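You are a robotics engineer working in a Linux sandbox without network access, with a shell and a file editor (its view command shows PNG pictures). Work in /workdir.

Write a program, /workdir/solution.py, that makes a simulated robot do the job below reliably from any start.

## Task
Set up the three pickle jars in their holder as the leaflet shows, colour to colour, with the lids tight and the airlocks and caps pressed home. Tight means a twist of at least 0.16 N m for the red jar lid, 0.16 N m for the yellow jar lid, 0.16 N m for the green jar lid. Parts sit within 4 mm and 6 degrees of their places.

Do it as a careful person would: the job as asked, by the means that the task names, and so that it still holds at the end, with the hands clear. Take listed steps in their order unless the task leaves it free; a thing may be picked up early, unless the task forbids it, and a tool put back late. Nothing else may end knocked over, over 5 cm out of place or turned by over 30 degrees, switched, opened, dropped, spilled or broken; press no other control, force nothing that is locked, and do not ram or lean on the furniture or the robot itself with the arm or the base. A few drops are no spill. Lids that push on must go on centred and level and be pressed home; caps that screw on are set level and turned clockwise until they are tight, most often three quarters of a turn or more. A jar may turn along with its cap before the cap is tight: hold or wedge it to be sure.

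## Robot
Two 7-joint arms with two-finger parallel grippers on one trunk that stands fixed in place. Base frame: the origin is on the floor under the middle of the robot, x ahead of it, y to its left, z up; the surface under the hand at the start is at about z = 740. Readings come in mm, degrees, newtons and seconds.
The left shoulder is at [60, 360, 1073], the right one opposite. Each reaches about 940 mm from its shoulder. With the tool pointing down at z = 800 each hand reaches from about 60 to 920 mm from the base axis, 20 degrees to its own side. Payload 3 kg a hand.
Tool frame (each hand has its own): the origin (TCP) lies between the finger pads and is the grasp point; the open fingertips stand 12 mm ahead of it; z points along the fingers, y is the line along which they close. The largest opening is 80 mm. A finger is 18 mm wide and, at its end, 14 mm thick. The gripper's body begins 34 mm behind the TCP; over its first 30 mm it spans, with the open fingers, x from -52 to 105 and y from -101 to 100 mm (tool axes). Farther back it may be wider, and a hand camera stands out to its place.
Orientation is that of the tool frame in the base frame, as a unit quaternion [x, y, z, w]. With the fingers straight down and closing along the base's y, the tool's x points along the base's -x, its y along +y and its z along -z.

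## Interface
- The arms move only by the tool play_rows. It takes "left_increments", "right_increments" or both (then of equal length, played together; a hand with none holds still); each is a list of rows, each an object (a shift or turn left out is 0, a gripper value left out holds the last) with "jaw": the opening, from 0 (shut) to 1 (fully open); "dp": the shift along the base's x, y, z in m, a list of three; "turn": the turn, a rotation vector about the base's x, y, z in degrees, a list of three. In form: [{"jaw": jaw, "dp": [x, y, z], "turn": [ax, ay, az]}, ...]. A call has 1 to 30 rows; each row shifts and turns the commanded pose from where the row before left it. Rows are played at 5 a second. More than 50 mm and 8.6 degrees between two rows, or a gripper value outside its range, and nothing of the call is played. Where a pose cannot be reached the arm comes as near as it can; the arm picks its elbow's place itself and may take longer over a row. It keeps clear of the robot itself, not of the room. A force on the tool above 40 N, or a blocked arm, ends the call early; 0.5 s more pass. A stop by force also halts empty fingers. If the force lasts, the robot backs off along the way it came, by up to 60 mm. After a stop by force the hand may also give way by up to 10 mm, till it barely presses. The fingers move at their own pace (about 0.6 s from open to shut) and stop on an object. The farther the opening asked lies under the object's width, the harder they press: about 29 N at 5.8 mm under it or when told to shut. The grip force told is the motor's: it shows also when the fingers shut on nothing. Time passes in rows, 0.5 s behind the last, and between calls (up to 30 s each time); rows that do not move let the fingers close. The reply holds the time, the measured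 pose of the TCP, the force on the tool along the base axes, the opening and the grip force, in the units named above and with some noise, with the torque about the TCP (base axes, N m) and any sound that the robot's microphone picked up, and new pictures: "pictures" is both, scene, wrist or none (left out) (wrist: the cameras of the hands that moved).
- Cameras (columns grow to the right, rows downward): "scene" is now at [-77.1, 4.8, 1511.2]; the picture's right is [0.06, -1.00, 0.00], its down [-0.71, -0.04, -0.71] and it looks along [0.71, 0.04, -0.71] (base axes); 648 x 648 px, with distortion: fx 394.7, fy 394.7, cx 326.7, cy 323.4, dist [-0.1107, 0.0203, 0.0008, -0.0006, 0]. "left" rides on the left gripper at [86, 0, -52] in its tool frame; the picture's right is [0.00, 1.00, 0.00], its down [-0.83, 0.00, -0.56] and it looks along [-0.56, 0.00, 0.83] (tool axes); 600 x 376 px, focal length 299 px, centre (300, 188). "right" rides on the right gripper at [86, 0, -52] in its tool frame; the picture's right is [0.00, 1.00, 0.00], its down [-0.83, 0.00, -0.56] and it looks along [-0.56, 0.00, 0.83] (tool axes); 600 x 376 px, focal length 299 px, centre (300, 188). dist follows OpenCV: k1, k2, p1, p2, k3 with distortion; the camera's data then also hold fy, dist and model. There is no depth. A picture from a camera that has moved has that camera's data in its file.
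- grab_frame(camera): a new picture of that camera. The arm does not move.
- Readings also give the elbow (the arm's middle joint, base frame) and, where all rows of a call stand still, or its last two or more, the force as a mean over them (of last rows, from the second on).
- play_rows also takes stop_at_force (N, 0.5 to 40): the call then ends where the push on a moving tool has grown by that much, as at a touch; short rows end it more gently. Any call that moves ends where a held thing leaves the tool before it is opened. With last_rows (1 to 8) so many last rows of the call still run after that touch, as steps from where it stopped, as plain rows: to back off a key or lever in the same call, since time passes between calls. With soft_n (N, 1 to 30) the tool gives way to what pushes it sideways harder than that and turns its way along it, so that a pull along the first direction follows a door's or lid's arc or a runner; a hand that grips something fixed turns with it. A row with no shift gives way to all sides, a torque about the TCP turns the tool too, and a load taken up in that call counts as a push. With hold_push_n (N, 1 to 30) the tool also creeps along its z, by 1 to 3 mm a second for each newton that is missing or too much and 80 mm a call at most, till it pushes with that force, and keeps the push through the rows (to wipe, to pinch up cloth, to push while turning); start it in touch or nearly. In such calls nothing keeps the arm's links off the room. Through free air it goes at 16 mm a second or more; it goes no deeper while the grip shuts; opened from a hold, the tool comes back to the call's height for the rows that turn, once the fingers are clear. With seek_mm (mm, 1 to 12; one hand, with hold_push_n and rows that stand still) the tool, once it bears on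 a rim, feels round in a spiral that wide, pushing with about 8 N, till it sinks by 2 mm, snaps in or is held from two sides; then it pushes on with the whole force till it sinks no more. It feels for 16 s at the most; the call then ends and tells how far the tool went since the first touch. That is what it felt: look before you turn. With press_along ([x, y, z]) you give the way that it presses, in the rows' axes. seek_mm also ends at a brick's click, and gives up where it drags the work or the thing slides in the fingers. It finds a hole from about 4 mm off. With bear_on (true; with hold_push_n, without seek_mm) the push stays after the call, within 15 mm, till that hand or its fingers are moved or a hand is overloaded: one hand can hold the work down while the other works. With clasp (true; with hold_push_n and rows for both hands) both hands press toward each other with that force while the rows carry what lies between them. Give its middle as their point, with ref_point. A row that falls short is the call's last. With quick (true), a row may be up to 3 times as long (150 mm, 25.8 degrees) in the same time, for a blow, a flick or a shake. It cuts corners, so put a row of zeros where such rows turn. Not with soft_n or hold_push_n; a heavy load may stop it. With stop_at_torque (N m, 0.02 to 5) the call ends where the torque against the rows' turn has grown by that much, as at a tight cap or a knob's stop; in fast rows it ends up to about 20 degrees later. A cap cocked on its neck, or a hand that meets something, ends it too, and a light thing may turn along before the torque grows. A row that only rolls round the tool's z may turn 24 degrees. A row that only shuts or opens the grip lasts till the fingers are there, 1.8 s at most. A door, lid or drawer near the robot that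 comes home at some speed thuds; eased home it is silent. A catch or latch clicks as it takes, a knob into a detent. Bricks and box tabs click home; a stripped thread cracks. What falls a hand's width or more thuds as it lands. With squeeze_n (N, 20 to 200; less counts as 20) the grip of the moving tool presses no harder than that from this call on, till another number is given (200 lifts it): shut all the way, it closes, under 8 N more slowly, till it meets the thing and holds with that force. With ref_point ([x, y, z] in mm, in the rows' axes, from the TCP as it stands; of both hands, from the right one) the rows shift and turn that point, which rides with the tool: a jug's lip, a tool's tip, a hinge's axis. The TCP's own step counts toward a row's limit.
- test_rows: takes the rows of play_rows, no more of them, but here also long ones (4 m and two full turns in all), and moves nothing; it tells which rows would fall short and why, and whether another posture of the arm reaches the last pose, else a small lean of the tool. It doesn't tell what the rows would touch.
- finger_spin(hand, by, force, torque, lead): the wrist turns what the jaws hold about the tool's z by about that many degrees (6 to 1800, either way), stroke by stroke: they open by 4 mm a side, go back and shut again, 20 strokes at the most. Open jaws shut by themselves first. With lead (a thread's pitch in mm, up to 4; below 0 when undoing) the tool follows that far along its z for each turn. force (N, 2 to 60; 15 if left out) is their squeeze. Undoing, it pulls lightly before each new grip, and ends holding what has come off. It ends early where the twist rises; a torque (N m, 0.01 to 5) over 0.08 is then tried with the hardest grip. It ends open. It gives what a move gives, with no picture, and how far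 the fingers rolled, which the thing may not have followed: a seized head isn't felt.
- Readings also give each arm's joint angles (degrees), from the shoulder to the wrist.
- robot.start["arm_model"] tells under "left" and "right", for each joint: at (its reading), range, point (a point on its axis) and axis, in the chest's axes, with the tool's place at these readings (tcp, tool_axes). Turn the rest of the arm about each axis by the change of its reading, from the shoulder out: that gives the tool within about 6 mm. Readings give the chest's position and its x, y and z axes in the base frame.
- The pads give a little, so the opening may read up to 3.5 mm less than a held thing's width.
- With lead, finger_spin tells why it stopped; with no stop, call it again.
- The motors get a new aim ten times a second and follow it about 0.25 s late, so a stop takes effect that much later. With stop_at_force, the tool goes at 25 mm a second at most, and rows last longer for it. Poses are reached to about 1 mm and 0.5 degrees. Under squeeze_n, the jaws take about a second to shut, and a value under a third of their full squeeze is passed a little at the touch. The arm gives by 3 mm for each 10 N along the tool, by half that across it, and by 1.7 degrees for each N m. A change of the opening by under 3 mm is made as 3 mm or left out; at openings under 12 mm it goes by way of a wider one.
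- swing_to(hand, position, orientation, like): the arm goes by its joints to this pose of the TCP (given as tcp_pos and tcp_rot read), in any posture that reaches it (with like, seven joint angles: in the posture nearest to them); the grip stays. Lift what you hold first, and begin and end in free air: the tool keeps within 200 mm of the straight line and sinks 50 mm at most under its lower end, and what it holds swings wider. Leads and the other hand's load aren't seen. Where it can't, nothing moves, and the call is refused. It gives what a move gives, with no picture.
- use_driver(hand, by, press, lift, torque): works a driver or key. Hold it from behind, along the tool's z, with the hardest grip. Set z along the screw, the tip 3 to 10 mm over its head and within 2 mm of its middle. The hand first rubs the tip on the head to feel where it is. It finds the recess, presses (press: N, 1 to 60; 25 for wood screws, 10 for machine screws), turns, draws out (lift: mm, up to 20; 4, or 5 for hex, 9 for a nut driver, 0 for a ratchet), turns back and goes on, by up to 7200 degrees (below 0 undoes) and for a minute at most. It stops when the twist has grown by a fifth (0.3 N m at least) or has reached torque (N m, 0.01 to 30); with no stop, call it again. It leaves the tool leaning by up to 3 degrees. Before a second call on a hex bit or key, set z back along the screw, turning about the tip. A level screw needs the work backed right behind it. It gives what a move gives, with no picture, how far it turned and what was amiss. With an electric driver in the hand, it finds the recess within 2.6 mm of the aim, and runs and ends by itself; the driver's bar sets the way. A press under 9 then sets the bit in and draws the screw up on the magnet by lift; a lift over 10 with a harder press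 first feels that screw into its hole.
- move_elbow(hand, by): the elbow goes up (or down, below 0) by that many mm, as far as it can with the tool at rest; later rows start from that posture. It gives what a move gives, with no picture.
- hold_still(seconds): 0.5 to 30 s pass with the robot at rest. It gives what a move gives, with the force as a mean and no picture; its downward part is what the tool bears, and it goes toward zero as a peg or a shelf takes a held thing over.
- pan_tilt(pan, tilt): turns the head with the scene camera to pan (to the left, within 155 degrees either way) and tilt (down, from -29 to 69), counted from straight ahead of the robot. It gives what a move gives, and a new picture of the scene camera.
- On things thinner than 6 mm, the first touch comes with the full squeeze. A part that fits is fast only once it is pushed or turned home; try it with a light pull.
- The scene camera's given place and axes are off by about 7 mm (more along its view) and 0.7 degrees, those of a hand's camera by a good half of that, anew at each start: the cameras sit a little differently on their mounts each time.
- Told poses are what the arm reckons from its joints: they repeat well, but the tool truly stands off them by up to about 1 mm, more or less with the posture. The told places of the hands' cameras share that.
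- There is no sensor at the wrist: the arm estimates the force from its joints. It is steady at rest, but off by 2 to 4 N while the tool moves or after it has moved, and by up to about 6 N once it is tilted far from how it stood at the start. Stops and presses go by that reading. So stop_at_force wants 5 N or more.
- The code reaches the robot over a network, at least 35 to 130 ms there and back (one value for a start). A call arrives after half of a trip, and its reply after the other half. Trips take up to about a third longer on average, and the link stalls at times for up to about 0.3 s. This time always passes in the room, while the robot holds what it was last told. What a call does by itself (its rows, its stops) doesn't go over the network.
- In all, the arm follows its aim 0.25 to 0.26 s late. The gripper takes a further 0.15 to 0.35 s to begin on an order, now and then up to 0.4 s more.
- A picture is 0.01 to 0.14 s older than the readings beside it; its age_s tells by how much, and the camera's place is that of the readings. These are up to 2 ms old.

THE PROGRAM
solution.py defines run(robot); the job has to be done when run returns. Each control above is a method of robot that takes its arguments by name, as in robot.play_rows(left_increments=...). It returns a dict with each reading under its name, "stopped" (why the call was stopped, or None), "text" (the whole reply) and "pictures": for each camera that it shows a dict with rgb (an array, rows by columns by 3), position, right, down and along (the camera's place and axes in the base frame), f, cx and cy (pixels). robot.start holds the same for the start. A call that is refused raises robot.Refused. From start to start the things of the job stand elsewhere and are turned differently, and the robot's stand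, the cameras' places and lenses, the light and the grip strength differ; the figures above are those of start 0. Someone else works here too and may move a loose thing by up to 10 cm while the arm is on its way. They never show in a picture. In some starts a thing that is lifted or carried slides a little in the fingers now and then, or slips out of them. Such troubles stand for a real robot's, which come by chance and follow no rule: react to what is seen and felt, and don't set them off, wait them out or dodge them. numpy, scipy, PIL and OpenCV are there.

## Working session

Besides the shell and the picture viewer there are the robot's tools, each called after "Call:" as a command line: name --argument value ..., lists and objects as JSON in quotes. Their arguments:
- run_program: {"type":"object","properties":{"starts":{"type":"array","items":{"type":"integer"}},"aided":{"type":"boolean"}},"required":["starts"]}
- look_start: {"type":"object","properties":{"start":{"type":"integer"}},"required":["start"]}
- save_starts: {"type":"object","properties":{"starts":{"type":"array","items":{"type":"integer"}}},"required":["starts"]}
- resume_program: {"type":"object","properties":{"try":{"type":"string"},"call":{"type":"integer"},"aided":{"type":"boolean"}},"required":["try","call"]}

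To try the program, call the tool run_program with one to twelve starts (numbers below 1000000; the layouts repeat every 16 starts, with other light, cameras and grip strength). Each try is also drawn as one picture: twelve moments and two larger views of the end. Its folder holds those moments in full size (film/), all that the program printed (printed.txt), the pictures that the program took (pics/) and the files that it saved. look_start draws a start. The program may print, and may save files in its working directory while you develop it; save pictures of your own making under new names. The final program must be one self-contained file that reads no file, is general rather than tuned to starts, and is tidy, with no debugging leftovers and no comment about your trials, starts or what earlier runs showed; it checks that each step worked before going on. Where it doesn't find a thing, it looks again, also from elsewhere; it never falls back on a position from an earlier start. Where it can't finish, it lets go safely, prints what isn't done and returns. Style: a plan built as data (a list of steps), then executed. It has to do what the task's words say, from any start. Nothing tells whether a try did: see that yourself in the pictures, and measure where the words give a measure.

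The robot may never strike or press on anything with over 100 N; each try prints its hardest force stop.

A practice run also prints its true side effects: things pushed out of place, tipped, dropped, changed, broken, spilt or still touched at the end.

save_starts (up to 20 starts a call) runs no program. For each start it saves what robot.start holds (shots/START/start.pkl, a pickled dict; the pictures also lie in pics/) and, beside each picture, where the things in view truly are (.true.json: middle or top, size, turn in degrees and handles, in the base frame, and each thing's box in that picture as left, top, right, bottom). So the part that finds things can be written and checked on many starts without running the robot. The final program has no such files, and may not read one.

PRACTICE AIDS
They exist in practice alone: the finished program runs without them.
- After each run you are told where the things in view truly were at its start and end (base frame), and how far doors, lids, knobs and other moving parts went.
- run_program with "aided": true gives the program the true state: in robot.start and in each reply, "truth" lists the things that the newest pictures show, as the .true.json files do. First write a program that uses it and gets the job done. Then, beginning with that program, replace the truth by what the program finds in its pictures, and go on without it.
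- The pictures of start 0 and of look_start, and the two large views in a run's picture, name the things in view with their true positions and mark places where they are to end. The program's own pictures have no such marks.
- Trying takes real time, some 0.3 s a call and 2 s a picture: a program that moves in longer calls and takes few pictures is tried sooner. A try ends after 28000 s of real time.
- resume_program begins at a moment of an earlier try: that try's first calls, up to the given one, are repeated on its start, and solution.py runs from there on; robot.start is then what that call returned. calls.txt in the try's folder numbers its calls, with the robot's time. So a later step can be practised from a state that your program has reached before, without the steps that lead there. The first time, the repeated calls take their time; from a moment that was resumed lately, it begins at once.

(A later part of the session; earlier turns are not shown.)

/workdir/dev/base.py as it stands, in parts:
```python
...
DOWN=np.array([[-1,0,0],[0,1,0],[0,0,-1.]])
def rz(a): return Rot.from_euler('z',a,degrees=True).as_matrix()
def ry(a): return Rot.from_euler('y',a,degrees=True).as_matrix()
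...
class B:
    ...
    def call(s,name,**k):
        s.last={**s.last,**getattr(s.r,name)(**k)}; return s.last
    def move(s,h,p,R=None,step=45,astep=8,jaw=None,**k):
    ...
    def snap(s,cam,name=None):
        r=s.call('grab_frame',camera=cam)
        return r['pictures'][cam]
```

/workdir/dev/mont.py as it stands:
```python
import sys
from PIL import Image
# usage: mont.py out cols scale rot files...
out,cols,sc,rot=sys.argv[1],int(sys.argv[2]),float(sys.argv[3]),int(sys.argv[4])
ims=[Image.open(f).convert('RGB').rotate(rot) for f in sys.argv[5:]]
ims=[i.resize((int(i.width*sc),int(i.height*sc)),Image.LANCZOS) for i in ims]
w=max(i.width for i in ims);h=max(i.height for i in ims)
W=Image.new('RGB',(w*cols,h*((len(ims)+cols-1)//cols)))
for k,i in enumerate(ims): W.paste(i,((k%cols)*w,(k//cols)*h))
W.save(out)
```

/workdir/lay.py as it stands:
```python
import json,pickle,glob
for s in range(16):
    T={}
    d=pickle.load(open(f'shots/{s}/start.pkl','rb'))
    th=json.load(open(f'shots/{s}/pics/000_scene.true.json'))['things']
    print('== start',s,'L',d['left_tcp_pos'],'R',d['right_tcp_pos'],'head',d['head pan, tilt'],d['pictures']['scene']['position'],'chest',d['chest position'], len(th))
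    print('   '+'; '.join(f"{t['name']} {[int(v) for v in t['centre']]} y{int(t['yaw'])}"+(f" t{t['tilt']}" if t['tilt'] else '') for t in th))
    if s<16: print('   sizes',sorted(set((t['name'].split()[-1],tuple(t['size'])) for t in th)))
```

```bash
cd /workdir
cat > dev/ex2.py <<'E'
CAM=np.array([86,0,-52.])
def camto(b,h,cpos,R,snap=True):
    p=np.array(cpos,float)-R@CAM
    b.move(h,p,R)
    if snap: b.snap(h)
def run(robot):
    b=B(robot)
    T=[]
    R=ry(-50)@DOWN
    # left: jar and weight from the side
    b.move('left',[560,344,1000],R)
    camto(b,'left',[545,344,850],R)
    camto(b,'left',[545,344,800],R)
    camto(b,'left',[480,300,900],R,False)
    camto(b,'left',[460,225,900],R,False)
    camto(b,'left',[470,225,785],R)
    camto(b,'left',[470,225,950],R,False)
    R2=ry(34)@DOWN
    b.move('left',[600,344,1000],DOWN)
    camto(b,'left',[696,344,1050],R2,False)
    camto(b,'left',[696,344,980],R2)
    b.move('left',[500,420,1050],DOWN)
    # right
    b.move('right',[520,-145,950],R)
    camto(b,'right',[460,-130,790],R)
    camto(b,'right',[450,-10,850],R)
    camto(b,'right',[460,-130,900],R,False)
    camto(b,'right',[360,-212,900],R,False)
    camto(b,'right',[370,-212,785],R)
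    camto(b,'right',[370,-212,950],R,False)
    b.move('right',[500,-368,950],DOWN)
    camto(b,'right',[561,-368,950],R2,False)
    camto(b,'right',[561,-368,870],R2)
    camto(b,'right',[561,-368,950],R2,False)
    camto(b,'right',[564,-9,960],R2)
    camto(b,'right',[564,-9,890],R2)
    camto(b,'right',[564,-9,990],R2,False)
    b.move('right',[500,-200,1050],DOWN)
    for j in (0.5,0.0,1.0):
        b.call('play_rows',right_increments=[{'jaw':j}]+[{}]*3)
        print(b.last['text'])
        b.snap('right')
    # hands look at each other
    b.move('right',[550,-80,1000],DOWN)
    Rl=rz(-90)@ry(-56)@DOWN
    b.move('left',[550,300,1050],rz(-90)@DOWN)
    camto(b,'left',[550,200,1040],Rl)
    b.move('right',[550,-80,1000],rz(90)@DOWN)
    b.snap('left')
    print(b.call('test_rows',right_increments=[{'dp':[0.5,0,0]}])['text'])
    print(robot.test_rows(right_increments=[{'dp':[0.05,0,0]}]))
    print(robot.test_rows(right_increments=[{'dp':[0.05,0,0]},{'dp':[0.3,0,0]}]))
E
cat dev/base.py dev/ex2.py > solution.py
```

```text
(no output)
```

Call:
run_program --starts '[0]' --aided true

```text
start 0: the program ran to its end; ended at 57 s after 51 calls; force stops 0; side effects: none; picture: runs/006_start0/film.png
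truly, at the start (base frame, mm): oak jar holder middle [564.0, -9.0, 757.0], turned -170.0 degrees; red label jar middle [814.0, 361.0, 799.0], turned 54.0 degrees; glass weight middle [557.0, 517.0, 753.0], turned 91.0 degrees; yellow label jar middle [742.0, 121.0, 799.0], turned 92.0 degrees; glass weight middle [714.0, 252.0, 753.0], turned -163.0 degrees; green label jar middle [696.0, 344.0, 799.0], turned -75.0 degrees; glass weight middle [549.0, 225.0, 753.0], turned 53.0 degrees; red jar lid middle [694.0, -164.0, 750.0], turned 144.0 degrees; red airlock middle [561.0, -368.0, 756.0], turned -78.0 degrees; red airlock cap middle [443.0, -212.0, 746.0], turned -82.0 degrees; yellow jar lid middle [542.0, -145.0, 750.0], turned 28.0 degrees; yellow airlock middle [899.0, -361.0, 756.0], turned -48.0 degrees; yellow airlock cap middle [805.0, -38.0, 746.0], turned 82.0 degrees; green jar lid middle [601.0, -298.0, 750.0], turned 46.0 degrees; green airlock middle [716.0, -424.0, 756.0], turned 118.0 degrees; green airlock cap middle [777.0, 37.0, 746.0], turned 180.0 degrees
truly, at the end (base frame, mm): oak jar holder middle [564.0, -9.0, 757.0], turned -170.0 degrees; red label jar middle [814.0, 361.0, 799.0], turned 54.0 degrees; glass weight middle [557.0, 517.0, 753.0], turned 91.0 degrees; yellow label jar middle [742.0, 121.0, 799.0], turned 92.0 degrees; glass weight middle [714.0, 252.0, 753.0], turned -163.0 degrees; green label jar middle [696.0, 344.0, 799.0], turned -75.0 degrees; glass weight middle [549.0, 225.0, 753.0], turned 53.0 degrees; red jar lid middle [694.0, -164.0, 750.0], turned 144.0 degrees; red airlock middle [561.0, -368.0, 756.0], turned -78.0 degrees; red airlock cap middle [443.0, -212.0, 746.0], turned -82.0 degrees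; yellow jar lid middle [542.0, -145.0, 750.0], turned 28.0 degrees; yellow airlock middle [899.0, -361.0, 756.0], turned -48.0 degrees; yellow airlock cap middle [805.0, -38.0, 746.0], turned 82.0 degrees; green jar lid middle [601.0, -298.0, 750.0], turned 46.0 degrees; green airlock middle [716.0, -424.0, 756.0], turned 118.0 degrees; green airlock cap middle [777.0, 37.0, 746.0], turned 180.0 degrees
om here)', 'right hand would fall short': 'row 2 (row 2: the arm is stretched; short by 96.0 mm and 0.0 degrees; no clear posture reaches the last pose from here)', 'truth': [{'name': 'oak jar holder', 'centre': [564.0, -9.0, 757.0], 'size': [296.0, 96.0, 34.0], 'yaw': -170.0, 'tilt': 0, 'foot_top_z': [740.0, 774.0]}, {'name': 'glass weight', 'centre': [557.0, 517.0, 753.0], 'size': [43.0, 43.0, 27.0], 'yaw': 91.0, 'tilt': 0, 'foot_top_z': [740.0, 767.0]}, {'name': 'yellow label jar', 'centre': [742.0, 121.0, 799.0], 'size': [58.0, 58.0, 118.0], 'yaw': 92.0, 'tilt': 0, 'foot_top_z': [740.0, 858.0]}, {'name': 'glass weight', 'centre': [714.0, 252.0, 753.0], 'size': [43.0, 43.0, 27.0], 'yaw': -163.0, 'tilt': 0, 'foot_top_z': [740.0, 767.0]}, {'name': 'green label jar', 'centre': [696.0, 344.0, 799.0], 'size': [58.0, 58.0, 118.0], 'yaw': -75.0, 'tilt': 0, 'foot_top_z': [740.0, 858.0]}, {'name': 'glass weight', 'centre': [549.0, 225.0, 753.0], 'size': [43.0, 43.0, 27.0], 'yaw': 53.0, 'tilt': 0, 'foot_top_z': [740.0, 767.0]}, {'name': 'red jar lid', 'centre': [694.0, -164.0, 750.0], 'size': [59.0, 59.0, 20.0], 'yaw': 144.0, 'tilt': 0, 'foot_top_z': [740.0, 759.0]}, {'name': 'red airlock', 'centre': [561.0, -368.0, 756.0], 'size': [32.0, 32.0, 90.0], 'yaw': -78.0, 'tilt': 90, 'foot_top_z': [735.0, 777.0]}, {'name': 'red airlock cap', 'centre': [443.0, -212.0, 746.0], 'size': [38.0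, 38.0, 13.0], 'yaw': -82.0, 'tilt': 0, 'foot_top_z': [740.0, 753.0]}, {'name': 'yellow jar lid', 'centre': [542.0, -145.0, 750.0], 'size': [59.0, 59.0, 20.0], 'yaw': 28.0, 'tilt': 0, 'foot_top_z': [740.0, 759.0]}, {'name': 'yellow airlock', 'centre': [899.0, -361.0, 756.0], 'size': [32.0, 32.0, 90.0], 'yaw': -48.0, 'tilt': 90, 'foot_top_z': [740.0, 772.0]}, {'name': 'yellow airlock cap', 'centre': [805.0, -38.0, 746.0], 'size': [38.0, 38.0, 13.0], 'yaw': 82.0, 'tilt': 0, 'foot_top_z': [740.0, 753.0]}, {'name': 'green jar lid', 'centre': [601.0, -298.0, 750.0], 'size': [59.0, 59.0, 20.0], 'yaw': 46.0, 'tilt': 0, 'foot_top_z': [740.0, 760.0]}, {'name': 'green airlock', 'centre': [716.0, -424.0, 756.0], 'size': [32.0, 32.0, 90.0], 'yaw': 118.0, 'tilt': 90, 'foot_top_z': [740.0, 772.0]}, {'name': 'green airlock cap', 'centre': [777.0, 37.0, 746.0], 'size': [38.0, 38.0, 13.0], 'yaw': 180.0, 'tilt': 0, 'foot_top_z': [740.0, 753.0]}, {'name': 'airlock rack', 'centre': [790.0, -230.0, 749.0], 'size': [170.0, 52.0, 18.0], 'yaw': -90.0, 'tilt': 0, 'foot_top_z': [740.0, 758.0]}], 'pictures': {}}
```

```bash
cd /workdir; R=runs/006_start0; grep -v '^move' $R/printed.txt | cut -c1-260 | tail -42; grep '^move' $R/printed.txt | awk '{print}' | cut -c1-110 | grep -v "None" ; ls $R/pics | grep png | tr '\n' ' '; P=$R/pics;  python3 dev/mont.py /tmp/a.png 2 1.3 180 $(ls $P/*left.png | sed -n 2,7p)
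```

```text
left_gripper_force: 0.1
left_joint angles: [43.2, -24.6, -47.9, 138.9, -21.3, 59.9, 9.2]
left_elbow: [43.1, 460.2, 1383.1]
right_tcp_pos: [500.7, -200.0, 1049.4]
right_tcp_rot: [0.0, 1.0, -0.001, -0.003]
right_ft_force: [0.5, -1.6, -1.5]
right_mean force: [0.46, -1.62, -1.43]
right_torque: [0.33, 0.04, 0.0]
right_width: 0.0
right_gripper_force: 22.7
right_joint angles: [-47.9, -27.5, 63.1, 133.9, 27.6, 62.7, -1.3]
right_elbow: [38.8, -227.0, 1371.0]
right joints allow a turn about the tool's z of: [140.0, -220.0]
chest position: [0.1, -0.1, 1073.1]
chest axes: [[1.0, 0.0, 0.0], [0.0, 1.0, 0.0], [0.0, 0.0, 1.0]]
head pan, tilt: [3.2, 45.1]
t: 46.9
left_tcp_pos: [500.3, 420.2, 1049.9]
left_tcp_rot: [-0.002, 1.0, 0.003, 0.0]
left_ft_force: [0.4, -1.4, 1.4]
left_mean force: [0.41, -1.46, 1.4]
left_torque: [0.26, -0.07, 0.16]
left_width: 80.0
left_gripper_force: 0.1
left_joint angles: [43.2, -24.6, -47.9, 138.9, -21.3, 59.9, 9.2]
left_elbow: [43.1, 460.2, 1383.1]
right_tcp_pos: [500.7, -200.0, 1049.4]
right_tcp_rot: [0.0, 1.0, -0.001, -0.003]
right_ft_force: [0.5, -1.6, -1.4]
right_mean force: [0.47, -1.62, -1.45]
right_torque: [0.32, 0.03, 0.0]
right_width: 80.0
right_gripper_force: 0.1
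right_joint angles: [-47.9, -27.5, 63.1, 133.9, 27.6, 62.7, -1.3]
right_elbow: [38.8, -227.0, 1371.0]
right joints allow a turn about the tool's z of: [140.0, -220.0]
chest position: [0.1, -0.1, 1073.1]
chest axes: [[1.0, 0.0, 0.0], [0.0, 1.0, 0.0], [0.0, 0.0, 1.0]]
head pan, tilt: [3.2, 45.1]
right hand would fall short: row 1 (row 1: the arm is stretched; short by 246.0 mm and 0.0 degrees; no clear posture reaches the last pose from here)
{'stopped': None, 'text': 'every row is in reach', 'every row is in reach': '', 'truth': [{'name': 'oak jar holder', 'centre': [564.0, -9.0, 757.0], 'size': [296.0, 96.0, 34.0], 'yaw': -170.0, 'tilt': 0, 'foot_top_z': [740.0, 774.0]}, {'name': 'glass weight', 
{'stopped': None, 'text': 'right hand would fall short: row 2 (row 2: the arm is stretched; short by 96.0 mm and 0.0 degrees; no clear posture reaches the last pose from here)', 'right hand would fall short': 'row 2 (row 2: the arm is stretched; short by 96.0 
000_left.png 000_right.png 000_scene.png 003_left.png 006_left.png 010_left.png 016_left.png 021_right.png 024_right.png 028_right.png 034_right.png 038_right.png 040_right.png 045_right.png 047_right.png 050_right.png 055_left.png 057_left.png 
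```

View /tmp/a.png

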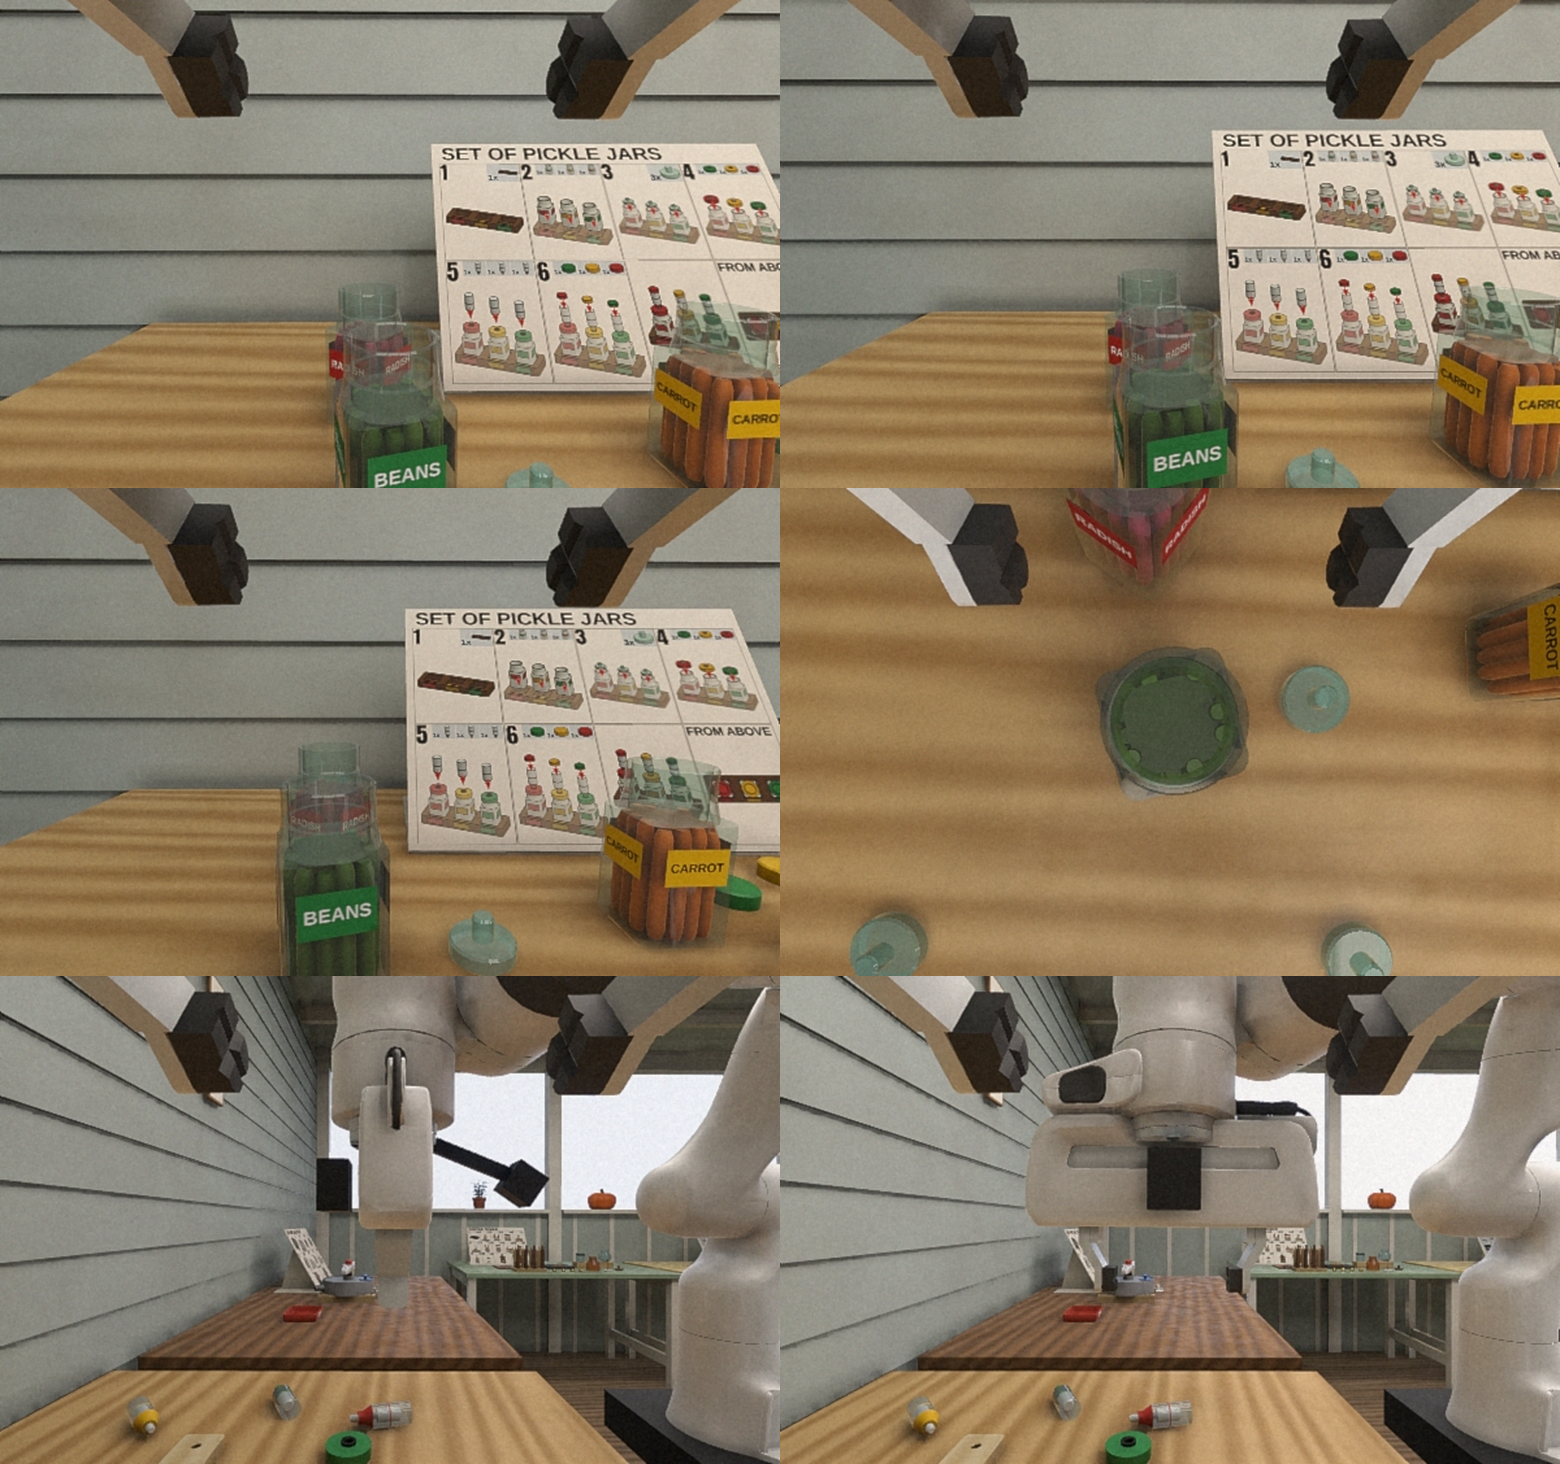

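```bash
cd /workdir; R=runs/006_start0; grep '^move' $R/printed.txt | cut -c1-75 | head -24; P=$R/pics;  python3 dev/mont.py /tmp/a.png 2 1.3 180 $(ls $P/*right.png | sed -n '2p;3p;4p;5p;7p;9p')
```

```text
move left [ 560  344 1000] err [-0.8 -0.5  0.3] 0.12 None F [0.0, -1.0, -0.
move left [640.1 344.  882.5] err [-53.   -0.1  80.3] 0.47 None F [0.8, -0.
move left [640.1 344.  832.5] err [-47.5  -0.3 121.2] 1.44 None F [0.5, -0.
move left [575.1 300.  932.5] err [15.4 36.  19.2] 1.46 None F [0.8, -0.6, 
move left [555.1 225.  932.5] err [29.4 89.  16.4] 1.86 None F [-0.6, -0.8,
move left [565.1 225.  817.5] err [ 18.5  84.7 126.5] 1.86 None F [0.6, -0.
move left [565.1 225.  982.5] err [-0.   0.9  0. ] 0.31 None F [-0.9, 0.5, 
move left [ 600  344 1000] err [ 0.  -0.8  0.3] 0.2 None F [-0.8, -1.3, 1.5
move left [738.2 344.  958.8] err [-5.9  0.   1.6] 1.75 None F [-1.2, -0.5,
move left [738.2 344.  888.8] err [-3.4  0.5 11.8] 0.5 None F [-0.8, 0.3, 2
move left [ 500  420 1050] err [ 0.7 -1.  -0.8] 0.62 None F [-1.0, -2.8, 0.
move right [ 520 -145  950] err [-0.8  0.   0.1] 0.53 None F [0.0, -3.0, 2.
move right [ 555.1 -130.   822.5] err [ 0.5 -0.5  0.1] 0.38 None F [1.4, -2
move right [545.1 -10.  882.5] err [-0.3  0.7  0.8] 0.44 None F [-2.9, -1.0
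move right [ 555.1 -130.   932.5] err [-0.4  0.3  0.3] 0.44 None F [-1.4, -
move right [ 455.1 -212.   932.5] err [ 0.6 -0.6 -0.2] 0.37 None F [-0.1, -
move right [ 465.1 -212.   817.5] err [-0.1  0.2 -1.5] 0.55 None F [1.3, -1
move right [ 465.1 -212.   982.5] err [-0.9  0.4  1.1] 0.76 None F [0.1, -2
move right [ 500 -368  950] err [0.4 0.1 0.4] 0.16 None F [-0.3, -1.4, 0.6]
move right [ 603.2 -368.   858.8] err [0.2 0.9 0. ] 0.5 None F [-0.3, 0.1, 
move right [ 603.2 -368.   778.8] err [ 0.5  0.5 -0.8] 0.27 None F [-0.4, 0
move right [ 603.2 -368.   858.8] err [-0.6 -1.   0.7] 0.59 None F [0.4, 0.
move right [606.2  -9.  868.8] err [ 0.4  0.4 -0.4] 0.52 None F [-0.4, 1.2,
move right [606.2  -9.  798.8] err [ 0.2 -0.1 -0.2] 0.23 None F [0.6, 1.1, 
```

View /tmp/a.png

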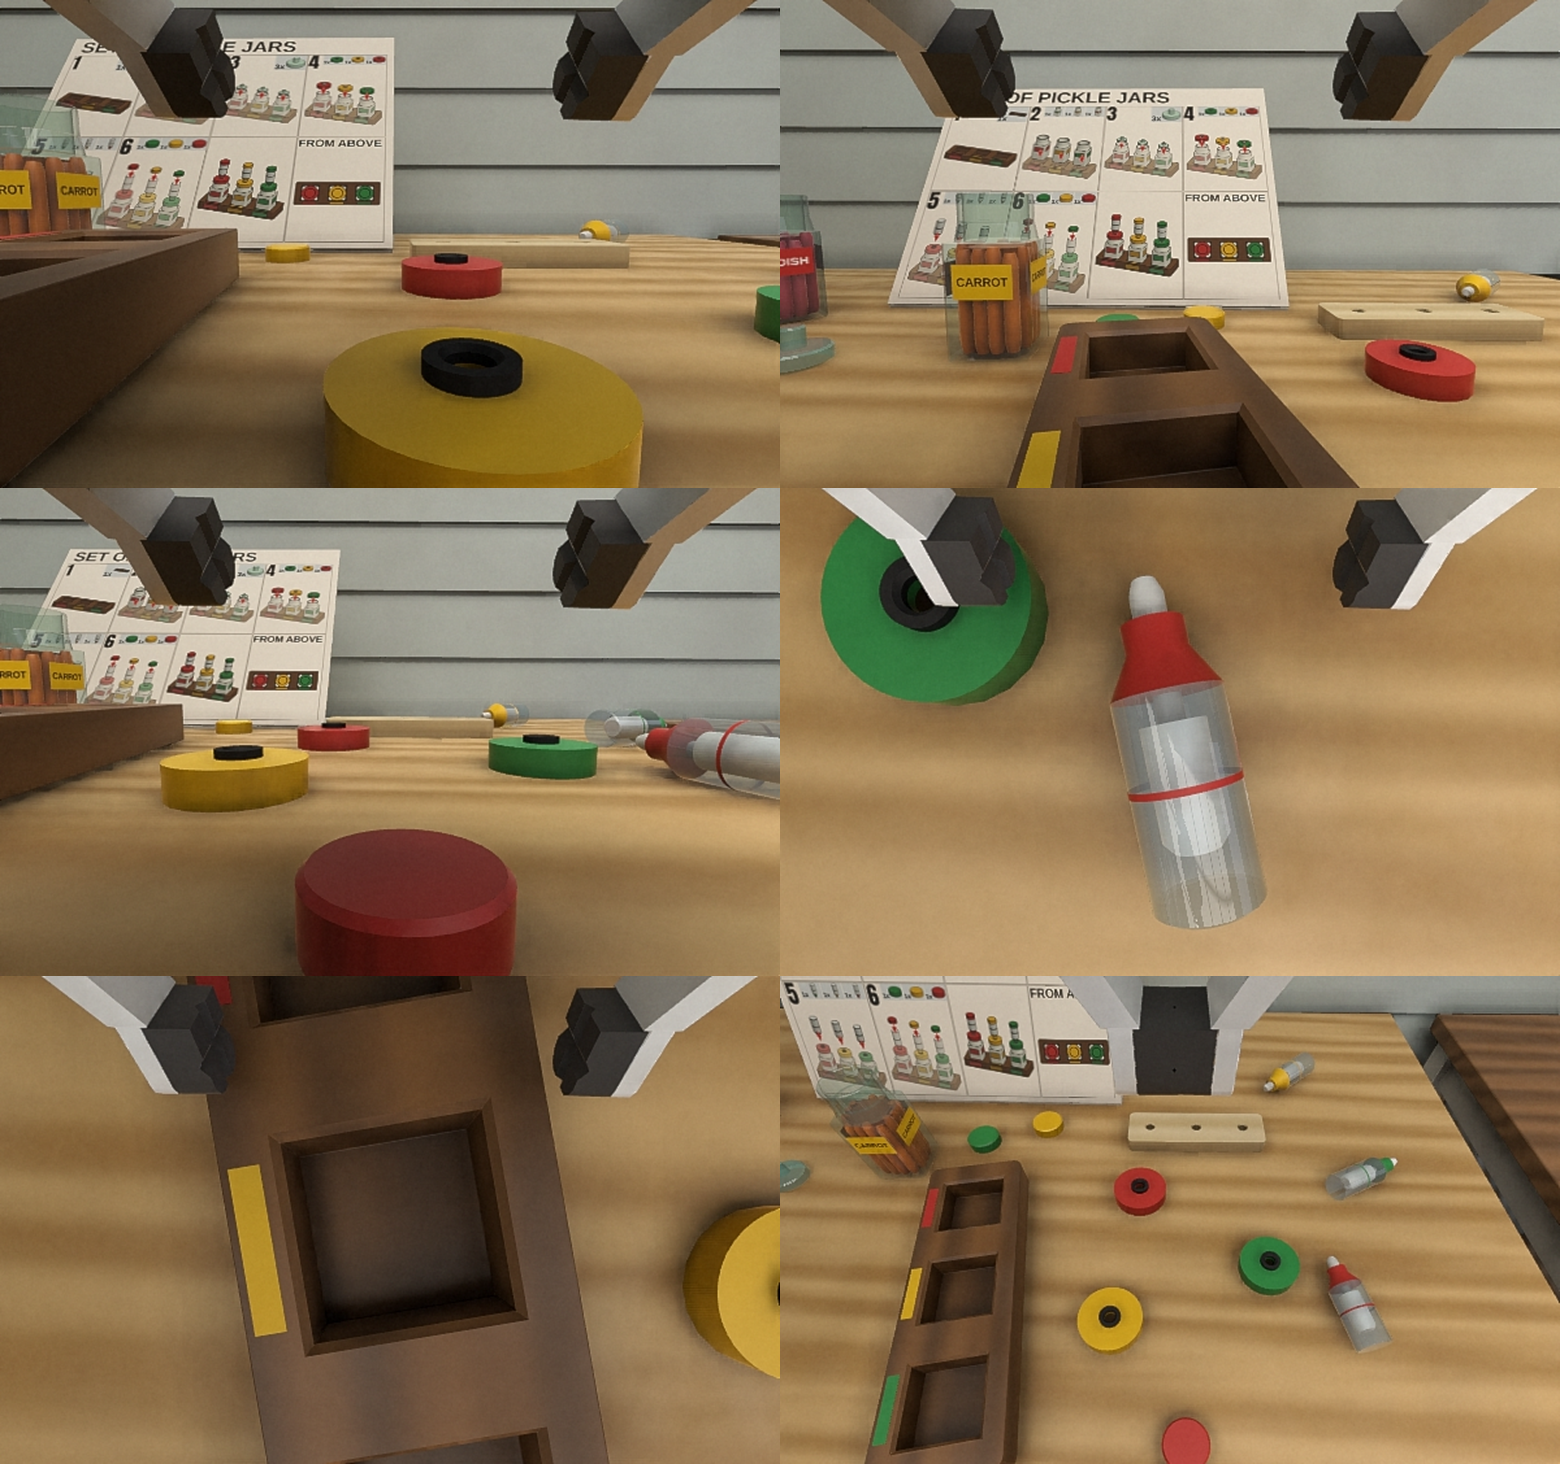

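```bash
cd /workdir; cat > /tmp/col.py <<'E'
import json,pickle,glob,numpy as np,cv2
from PIL import Image, ImageDraw
pts={k:[] for k in ['table','red','yellow','green','weight','holder']}
for f in sorted(glob.glob('shots/*/start.pkl')):
    d=pickle.load(open(f,'rb'))
    th=json.load(open(f.replace('start.pkl','pics/000_scene.true.json')))['things']
    for h in ('left','right'):
        p=d['pictures'][h]; im=cv2.GaussianBlur(p['rgb'].astype(np.float32),(0,0),0.8)
        L=np.log(im+6); ch=np.dstack([L[...,0]-L[...,1],L[...,2]-L[...,1],L[...,1]])
        ref=np.median(ch[:250].reshape(-1,3),0)
        if f.split('/')[1] in '0 1 2 3 4 5 6 7'.split(): print(f,h,np.round(ref,2),np.median(im[:250].reshape(-1,3),0).round())
        def proj(P):
            q=np.array(P)-p['position']; z=q@p['along']; return p['f']*(q@p['right'])/z+p['cx'],p['f']*(q@p['down'])/z+p['cy']
        def add(k,P):
            u,v=proj(P)
            if 5<u<595 and 5<v<270: pts[k].append(ch[int(v),int(u)]-ref)
        for t in th:
            n=t['name']; c=np.array(t['centre'],float)
            for a in np.arange(8)*np.pi/4:
                e=np.array([np.cos(a),np.sin(a),0])
                if n.endswith('lid'): add(n.split()[0],c+e*19+[0,0,5])
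                if n.endswith('cap'): add(n.split()[0],c+e*6+[0,0,6])
                if n.endswith('weight'): add('weight',c+e*9+[0,0,-3])
                if n.endswith('holder'): add('holder',c+e*30+[0,0,15])
        rng=np.random.default_rng(0)
        for i in range(60): add('table',[rng.uniform(330,400),rng.uniform(-400,400),740])
W=Image.new('RGB',(900,900),'white'); D=ImageDraw.Draw(W)
col={'table':'tan','red':'red','yellow':'gold','green':'green','weight':'cyan','holder':'black'}
for g in np.arange(-2,2.1,.5):
    D.line([(450+g*200,0),(450+g*200,900)],fill='lightgray'); D.line([(0,450-g*200),(900,450-g*200)],fill='lightgray'); D.text((450+g*200,452),str(g),fill='black'); D.text((452,450-g*200),str(g),fill='black')
for k,v in pts.items():
    v=np.array(v); print(k,len(v),np.percentile(v,[10,50,90],axis=0).round(2).T.tolist())
    for a in v: D.ellipse([450+a[0]*200-1.5,450-a[1]*200-1.5,450+a[0]*200+1.5,450-a[1]*200+1.5],fill=col[k])
W.resize((700,700)).save('/tmp/a.png')
E
python3 /tmp/col.py
cat > dev/kin.py <<'E'
import numpy as np,pickle
from scipy.spatial.transform import Rotation as Rot
d=pickle.load(open('/workdir/shots/0/start.pkl','rb'))
for h in ('left','right'):
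    m=d['arm_model'][h]; P=np.array(m['point']); A=np.array(m['axis']); t=np.array(m['tcp']); R=np.array(m['tool_axes']).T
    # bring to zero readings
    q=-np.array(m['at']); Rc=np.eye(3); pc=np.zeros(3)
    for i in range(7):
        print(h,i+1,(Rc@P[i]+pc).round(1),(Rc@A[i]).round(3))
        Ri=Rot.from_rotvec(A[i]*np.radians(q[i])).as_matrix(); pc=pc+Rc@(P[i]-Ri@P[i]); Rc=Rc@Ri
    print('tcp',(Rc@t+pc).round(1),(Rc@R).round(3).tolist())
E
python3 dev/kin.py
```

```text
shots/0/start.pkl left [ 0.23 -0.42  4.91] [166. 130.  83.]
shots/0/start.pkl right [ 0.23 -0.41  4.91] [165. 129.  81.]
shots/1/start.pkl left [ 0.25 -0.41  4.93] [172. 133.  85.]
shots/1/start.pkl right [ 0.21 -0.39  4.8 ] [145. 116.  74.]
shots/2/start.pkl left [ 0.2  -0.42  4.83] [146. 119.  75.]
shots/2/start.pkl right [ 0.22 -0.41  4.82] [149. 118.  74.]
shots/3/start.pkl left [ 0.25 -0.42  4.97] [179. 138.  88.]
shots/3/start.pkl right [ 0.2  -0.37  5.07] [189. 154. 102.]
shots/4/start.pkl left [ 0.22 -0.4   4.96] [169. 136.  88.]
shots/4/start.pkl right [ 0.21 -0.39  4.89] [159. 127.  82.]
shots/5/start.pkl left [ 0.24 -0.46  4.87] [159. 124.  75.]
shots/5/start.pkl right [ 0.21 -0.46  4.94] [168. 134.  80.]
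shots/6/start.pkl left [ 0.19 -0.35  5.01] [174. 143.  98.]
shots/6/start.pkl right [ 0.22 -0.38  4.91] [164. 129.  84.]
shots/7/start.pkl left [ 0.19 -0.37  4.72] [130. 106.  71.]
shots/7/start.pkl right [ 0.24 -0.38  4.71] [138. 105.  67.]
table 13 [[-0.03, -0.03, -0.01], [0.04, 0.04, 0.06], [0.07, 0.13, 0.16]]
red 386 [[0.74, 0.86, 0.92], [0.26, 0.29, 0.32], [-0.96, -0.8, -0.64]]
yellow 400 [[-0.0, 0.01, 0.02], [-1.19, -1.06, -0.78], [0.13, 0.22, 0.28]]
green 321 [[-1.09, -1.04, -0.95], [-0.24, -0.22, -0.16], [-0.11, -0.03, 0.04]]
weight 481 [[-0.41, -0.32, -0.29], [0.24, 0.26, 0.3], [-0.06, 0.05, 0.14]]
holder 337 [[0.07, 0.13, 0.2], [-0.21, -0.04, 0.06], [-1.56, -1.08, -0.52]]
left 1 [ 60. 360.   0.] [ 0.  0. -1.]
left 2 [ 60. 360.   0.] [-0.  1.  0.]
left 3 [ 60. 360. 316.] [ 0.  0. -1.]
left 4 [142.4 360.  316.1] [-0.  1. -0.]
left 5 [ 59.9 360.  700.1] [ 0. -0. -1.]
left 6 [ 59.9 360.  700.1] [-0.  1. -0.]
left 7 [-28.1 360.  807.1] [ 0. -0. -1.]
tcp [-28.1 360.1 907.1] [[1.0, -0.0, -0.0], [0.0, 1.0, 0.0], [0.0, -0.0, 1.0]]
right 1 [  60. -360.    0.] [0. 0. 1.]
right 2 [  60. -360.    0.] [-0.  1.  0.]
right 3 [  60. -360.  316.] [-0.  0.  1.]
right 4 [ 142.5 -360.   316. ] [0. 1. 0.]
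right 5 [  59.9 -360.   700. ] [-0.  0.  1.]
right 6 [  59.9 -360.   700. ] [-0.  1. -0.]
right 7 [ -28.1 -360.   806.9] [-0. -0.  1.]
tcp [ -28.2 -360.   906.9] [[1.0, -0.0, -0.0], [0.0, 1.0, -0.0], [0.0, 0.0, 1.0]]
```

View /tmp/a.png

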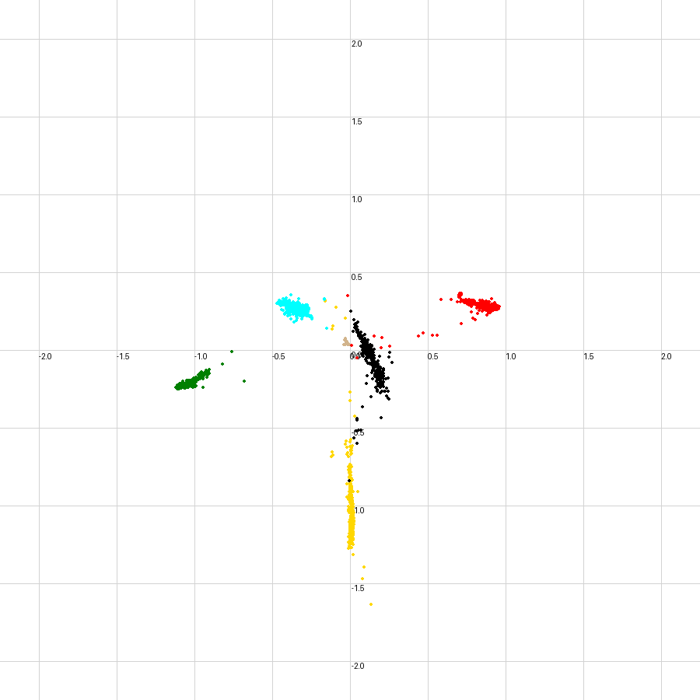

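```bash
cd /workdir; cat > dev/vis0.py <<'E'
import numpy as np, cv2, json, glob
from PIL import Image
from scipy.spatial.transform import Rotation as Rot
from scipy.optimize import least_squares
from scipy.ndimage import map_coordinates
def ramp(x,a,b): return np.clip((x-a)/(b-a),0,1)
class View:
    def __init__(s,png,ref=(0.23,-0.41,4.91)):
        j=json.load(open(png[:-3]+'json')); s.name=png
        s.rgb=np.array(Image.open(png).convert('RGB')).astype(np.float32)
        R=np.array([j['right'],j['down'],j['along']]).T; s.R0=Rot.from_matrix(R).as_matrix(); s.p0=np.array(j['position']); s.f=j['f']; s.c=np.array([j['cx'],j['cy']])
        L=np.log(cv2.GaussianBlur(s.rgb,(0,0),0.7)+6); a=L[...,0]-L[...,1]-ref[0]; b=L[...,2]-L[...,1]-ref[1]; l=L[...,1]-ref[2]
        s.cls={'red':ramp(a,.35,.6)*ramp(b,-.15,.05),'green':ramp(-a,.5,.8),'yellow':ramp(-b,.4,.7)*ramp(l,-1.0,-.7),
          'black':ramp(-l,.8,1.2)*ramp(-abs(a+.23),-.4,-.25),'glass':ramp(-a,.12,.25)*ramp(a,-.7,-.55)*ramp(b,.05,.15),'oak':ramp(-l,.35,.6)*ramp(-abs(a-.15),-.35,-.25)}
        s.set(np.zeros(6))
    def set(s,m):
        s.R=s.R0@Rot.from_rotvec(np.radians(m[3:])).as_matrix(); s.p=s.p0+s.R0@m[:3]
    def proj(s,P):
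        q=(np.asarray(P)-s.p)@s.R; return s.f*q[...,:2]/np.maximum(q[...,2:],1)+s.c
    def ray(s,uv):
        return s.R@np.r_[(np.array(uv)-s.c)/s.f,1]
    def plane(s,uv,n,p):
        d=s.ray(uv); return s.p+d*((np.array(p)-s.p)@n)/(d@n)
def ring(r,z,n=48):
    a=np.arange(n)*2*np.pi/n; return np.c_[r*np.cos(a),r*np.sin(a),np.full(n,float(z))]
def rect(x0,x1,y0,y1,z): return np.array([[x0,y0,z],[x1,y0,z],[x1,y1,z],[x0,y1,z]],float)
def outline(v,P,step=3):
    if (((P-v.p)@v.R)[:,2]<20).any(): return None
    uv=v.proj(P); h=cv2.convexHull(uv.astype(np.float32),returnPoints=False)[:,0]
    a=uv[h]; e=np.roll(a,-1,0)-a; L=np.linalg.norm(e,axis=1); cum=np.r_[0,np.cumsum(L)]
    t=np.arange(step/2,cum[-1],step); k=np.searchsorted(cum,t,'right')-1; w=(t-cum[k])/L[k]
    n=np.c_[e[k,1],-e[k,0]]/L[k,None]
    if len(t) and ((a[k]-a.mean(0))*n).sum()<0: n=-n
    return h[k],np.roll(h,-1)[k],w[:,None],n
def search(v,cls,uv,n,reach):
    t=np.arange(-reach-3,reach+3.01,.5); g=(uv[:,None]+t[None,:,None]*n[:,None]).astype(np.float32)
    S=cv2.remap(v.cls[cls],g[...,0],g[...,1],cv2.INTER_LINEAR,borderValue=np.nan)
    C=cv2.remap(v.rgb,g[...,0],g[...,1],cv2.INTER_LINEAR)
    N=len(t); i=np.arange(6,N-6)
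    q=sum(S[:,i-k]-S[:,i+k] for k in (2,3,4))/3
    q=np.nan_to_num(q,nan=-1); best=np.argmax(q-0.02*abs(t[i]),1); r=np.arange(len(uv)); ok=q[r,best]>.45
    j=i[best]; win=C[r[:,None],j[:,None]+np.arange(-5,6)]
    ci=win[:,:2].mean(1); co=win[:,-2:].mean(1); d=ci-co
    u=((win-co[:,None])*d[:,None]).sum(2)/((d*d).sum(1)[:,None]+1e-6)
    off=t[j]+(np.clip(u,-.2,1.2).sum(1)-5.5)*.5
    return off,ok
E
cat > dev/geo.py <<'E'
from vis0 import *
import pickle
V=[View(f) for f in ['runs/004_start0/pics/%03d_right.png'%i for i in (15,20,24,29,34)]+['runs/006_start0/pics/%03d_right.png'%i for i in (21,24,28,34,38,40,47)]]
G=dict(m0=0,m1=0,m2=0,m3=0,m4=0,m5=0,lidr=29.5,lidh=16,gr=10,gh=20,capr=19,caph=13,capc=1.2,hx=564,hy=-9,ha=-170,pitch=98,ml=25,my0=-45,my1=-36,
  rlx=694,rly=-164,ylx=542,yly=-145,glx=601,gly=-298,rcx=443,rcy=-212,ycx=805,ycy=-38,gcx=777,gcy=37)
K=list(G)
def model(x):
    g=dict(zip(K,x)); out=[]
    for c in ('red','yellow','green'):
        o=np.array([g[c[0]+'lx'],g[c[0]+'ly'],740])
        out.append((c,np.r_[ring(g['lidr'],0),ring(g['lidr'],g['lidh'])]+o))
        out.append(('black',np.r_[ring(g['gr'],g['lidh']),ring(g['gr'],g['gh'])]+o))
        o=np.array([g[c[0]+'cx'],g[c[0]+'cy'],740])
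        out.append((c,np.r_[ring(g['capr'],0),ring(g['capr'],g['caph']-g['capc']),ring(g['capr']-g['capc'],g['caph'])]+o))
    R=Rot.from_euler('z',g['ha'],degrees=True).as_matrix()
    for c,k in (('red',-1),('yellow',0),('green',1)):
        out.append((c,rect(k*g['pitch']-g['ml'],k*g['pitch']+g['ml'],g['my0'],g['my1'],34.3)@R.T+[g['hx'],g['hy'],740]))
    return out
x=np.array([G[k] for k in K],float); x0=x.copy()
for it,reach in enumerate([14,12,8,6,4,3,2,2]):
    M=model(x); obs=[]
    for v in V:
        v.set(x[:6])
        for k,(c,P) in enumerate(M):
            o=outline(v,P)
            if o is None or len(o[0])<4: continue
            a,b,w,n=o; uv=v.proj(P[a]*(1-w)+P[b]*w)
            ins=(uv[:,0]>0)&(uv[:,0]<600)&(uv[:,1]>0)&(uv[:,1]<376)
            if ins.sum()<4: continue
            a,b,w,n,uv=a[ins],b[ins],w[ins],n[ins],uv[ins]
            off,ok=search(v,c,uv,n,reach)
            if ok.sum()>3: obs.append((v,k,a[ok],b[ok],w[ok],n[ok],(uv[ok]*n[ok]).sum(1)+off[ok]))
    def res(x):
        M=model(x); r=[]
        for v in V: v.set(x[:6])
        for v,k,a,b,w,n,t in obs:
            P=M[k][1]; r.append((v.proj(P[a]*(1-w)+P[b]*w)*n).sum(1)-t)
        return np.concatenate(r+[(x-x0)*.05])
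    s=least_squares(res,x,loss='cauchy',f_scale=max(.5,reach/4),max_nfev=8); x=s.x
    print(reach,len(s.fun),np.median(abs(s.fun)).round(3))
print({k:round(float(v),2) for k,v in zip(K,x)})
r=res(x); i=0; per={}
for o in obs:
    per.setdefault(o[0].name[-13:],[]).append(r[i:i+len(o[2])]); i+=len(o[2])
print({k:np.median(abs(np.concatenate(v))).round(2).item() for k,v in per.items()})
np.save('/tmp/mount_r0.npy',x[:6])
E
PYTHONPATH=dev python3 dev/geo.py
```

```text
Traceback (most recent call last):
  File "/workdir/dev/geo.py", line 1, in <module>
    from vis0 import *
  File "/workdir/dev/vis0.py", line 1, in <module>
    import numpy as np, cv2, json, glob
ModuleNotFoundError: No module named 'cv2'
```

```bash
cd /workdir; echo $PYTHONPATH; python3 dev/geo.py
```

```text
14 2688 0.945
12 2819 0.538
8 2783 0.47
6 2764 0.443
4 2714 0.408
3 2686 0.38
2 2604 0.325
2 2599 0.322
{'m0': 25.87, 'm1': 0.87, 'm2': 5.62, 'm3': -0.21, 'm4': -0.01, 'm5': -0.32, 'lidr': 29.42, 'lidh': 14.72, 'gr': 9.99, 'gh': 18.72, 'capr': 18.84, 'caph': 12.71, 'capc': 1.1, 'hx': 563.14, 'hy': 12.61, 'ha': -170.16, 'pitch': 94.85, 'ml': 24.04, 'my0': -47.07, 'my1': -38.0, 'rlx': 693.41, 'rly': -139.02, 'ylx': 541.27, 'yly': -120.74, 'glx': 599.79, 'gly': -273.03, 'rcx': 441.24, 'rcy': -187.68, 'ycx': 804.28, 'ycy': -13.8, 'gcx': 776.22, 'gcy': 60.3}
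{'015_right.png': 0.49, '020_right.png': 0.5, '024_right.png': 0.32, '029_right.png': 0.25, '034_right.png': 0.43, '021_right.png': 0.23, '028_right.png': 0.41, '038_right.png': 0.22, '040_right.png': 0.3, '047_right.png': 0.33}
```

```bash
cd /workdir; sed -i 's/return np.concatenate(r+\[(x-x0)\*.05\])/return np.concatenate(r+[(x-x0)*WT]+[(x-x0)*WT]*30)/; s/^x=np.array(\[G\[k\] for k in K\],float); x0=x.copy()/x=np.array([G[k] for k in K],float); x0=x.copy(); WT=np.array([.6 if (k[-1] in "xy" and k[0]!="m") else .003 for k in K])/' dev/geo.py; python3 dev/geo.py | tail -3
cat > dev/rectify.py <<'E'
from vis0 import *
def plane_img(v,o,ex,ey,xr,yr,s=6,grid=10):
    xs=np.arange(xr[0],xr[1],1/s); ys=np.arange(yr[1],yr[0],-1/s)
    P=np.array(o)+xs[None,:,None]*np.array(ex)+ys[:,None,None]*np.array(ey)
    uv=v.proj(P).astype(np.float32); im=cv2.remap(v.rgb,uv[...,0],uv[...,1],cv2.INTER_CUBIC)
    im=np.clip(255*(np.clip(im,0,255)/200)**.8,0,255).astype(np.uint8)
    for x in np.arange(np.ceil(xr[0]/grid)*grid,xr[1],grid):
        for y in np.arange(np.ceil(yr[0]/grid)*grid,yr[1],grid):
            cv2.drawMarker(im,(int(round((x-xr[0])*s)),int(round((yr[1]-y)*s))),(0,0,255),cv2.MARKER_CROSS,7)
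        cv2.putText(im,'%d'%x,(int((x-xr[0])*s)-8,12),0,.4,(0,0,0))
    for y in np.arange(np.ceil(yr[0]/grid)*grid,yr[1],grid): cv2.putText(im,'%d'%y,(0,int((yr[1]-y)*s)+4),0,.4,(0,0,0))
    return im
def paste(ims,out):
    h=max(i.shape[0] for i in ims); Image.fromarray(np.hstack([np.pad(i,((0,h-i.shape[0]),(0,4),(0,0))) for i in ims])).save(out)
E
cat > /tmp/m1.py <<'E'
import sys; sys.path.insert(0,'/workdir/dev')
from rectify import *
m=np.load('/tmp/mount_r0.npy')
v=View('runs/006_start0/pics/034_right.png'); v.set(m)
a=np.radians(-78+90); d=np.array([np.cos(a),np.sin(a),0]); e=np.array([-d[1],d[0],0])
i1=plane_img(v,[561,-368,756],-e,d,(-25,25),(-55,55),7)
v=View('runs/006_start0/pics/040_right.png'); v.set(m)
a=np.radians(-170); d=np.array([np.cos(a),np.sin(a),0]); e=np.array([-d[1],d[0],0])
i2=plane_img(v,[564,-9,774],d,e,(-45,45),(-55,55),7)
paste([i1,i2],'/tmp/a.png')
print(v.p)
E
python3 /tmp/m1.py
```

```text
2 3549 0.245
{'m0': 1.37, 'm1': 0.97, 'm2': 5.64, 'm3': -0.23, 'm4': -0.02, 'm5': -0.32, 'lidr': 29.46, 'lidh': 14.65, 'gr': 10.0, 'gh': 18.67, 'capr': 18.91, 'caph': 12.71, 'capc': 1.27, 'hx': 562.96, 'hy': -9.07, 'ha': -170.16, 'pitch': 94.84, 'ml': 23.96, 'my0': -44.21, 'my1': -35.14, 'rlx': 693.51, 'rly': -163.49, 'ylx': 541.53, 'yly': -145.28, 'glx': 600.0, 'gly': -297.58, 'rcx': 441.58, 'rcy': -212.23, 'ycx': 804.61, 'ycy': -38.03, 'gcx': 777.0, 'gcy': 36.89}
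{'015_right.png': 0.52, '020_right.png': 0.48, '024_right.png': 0.33, '029_right.png': 0.25, '034_right.png': 0.43, '021_right.png': 0.25, '028_right.png': 0.52, '038_right.png': 0.2, '040_right.png': 0.31, '047_right.png': 0.35}
[564.29524105  -7.70934718 883.76720996]
```

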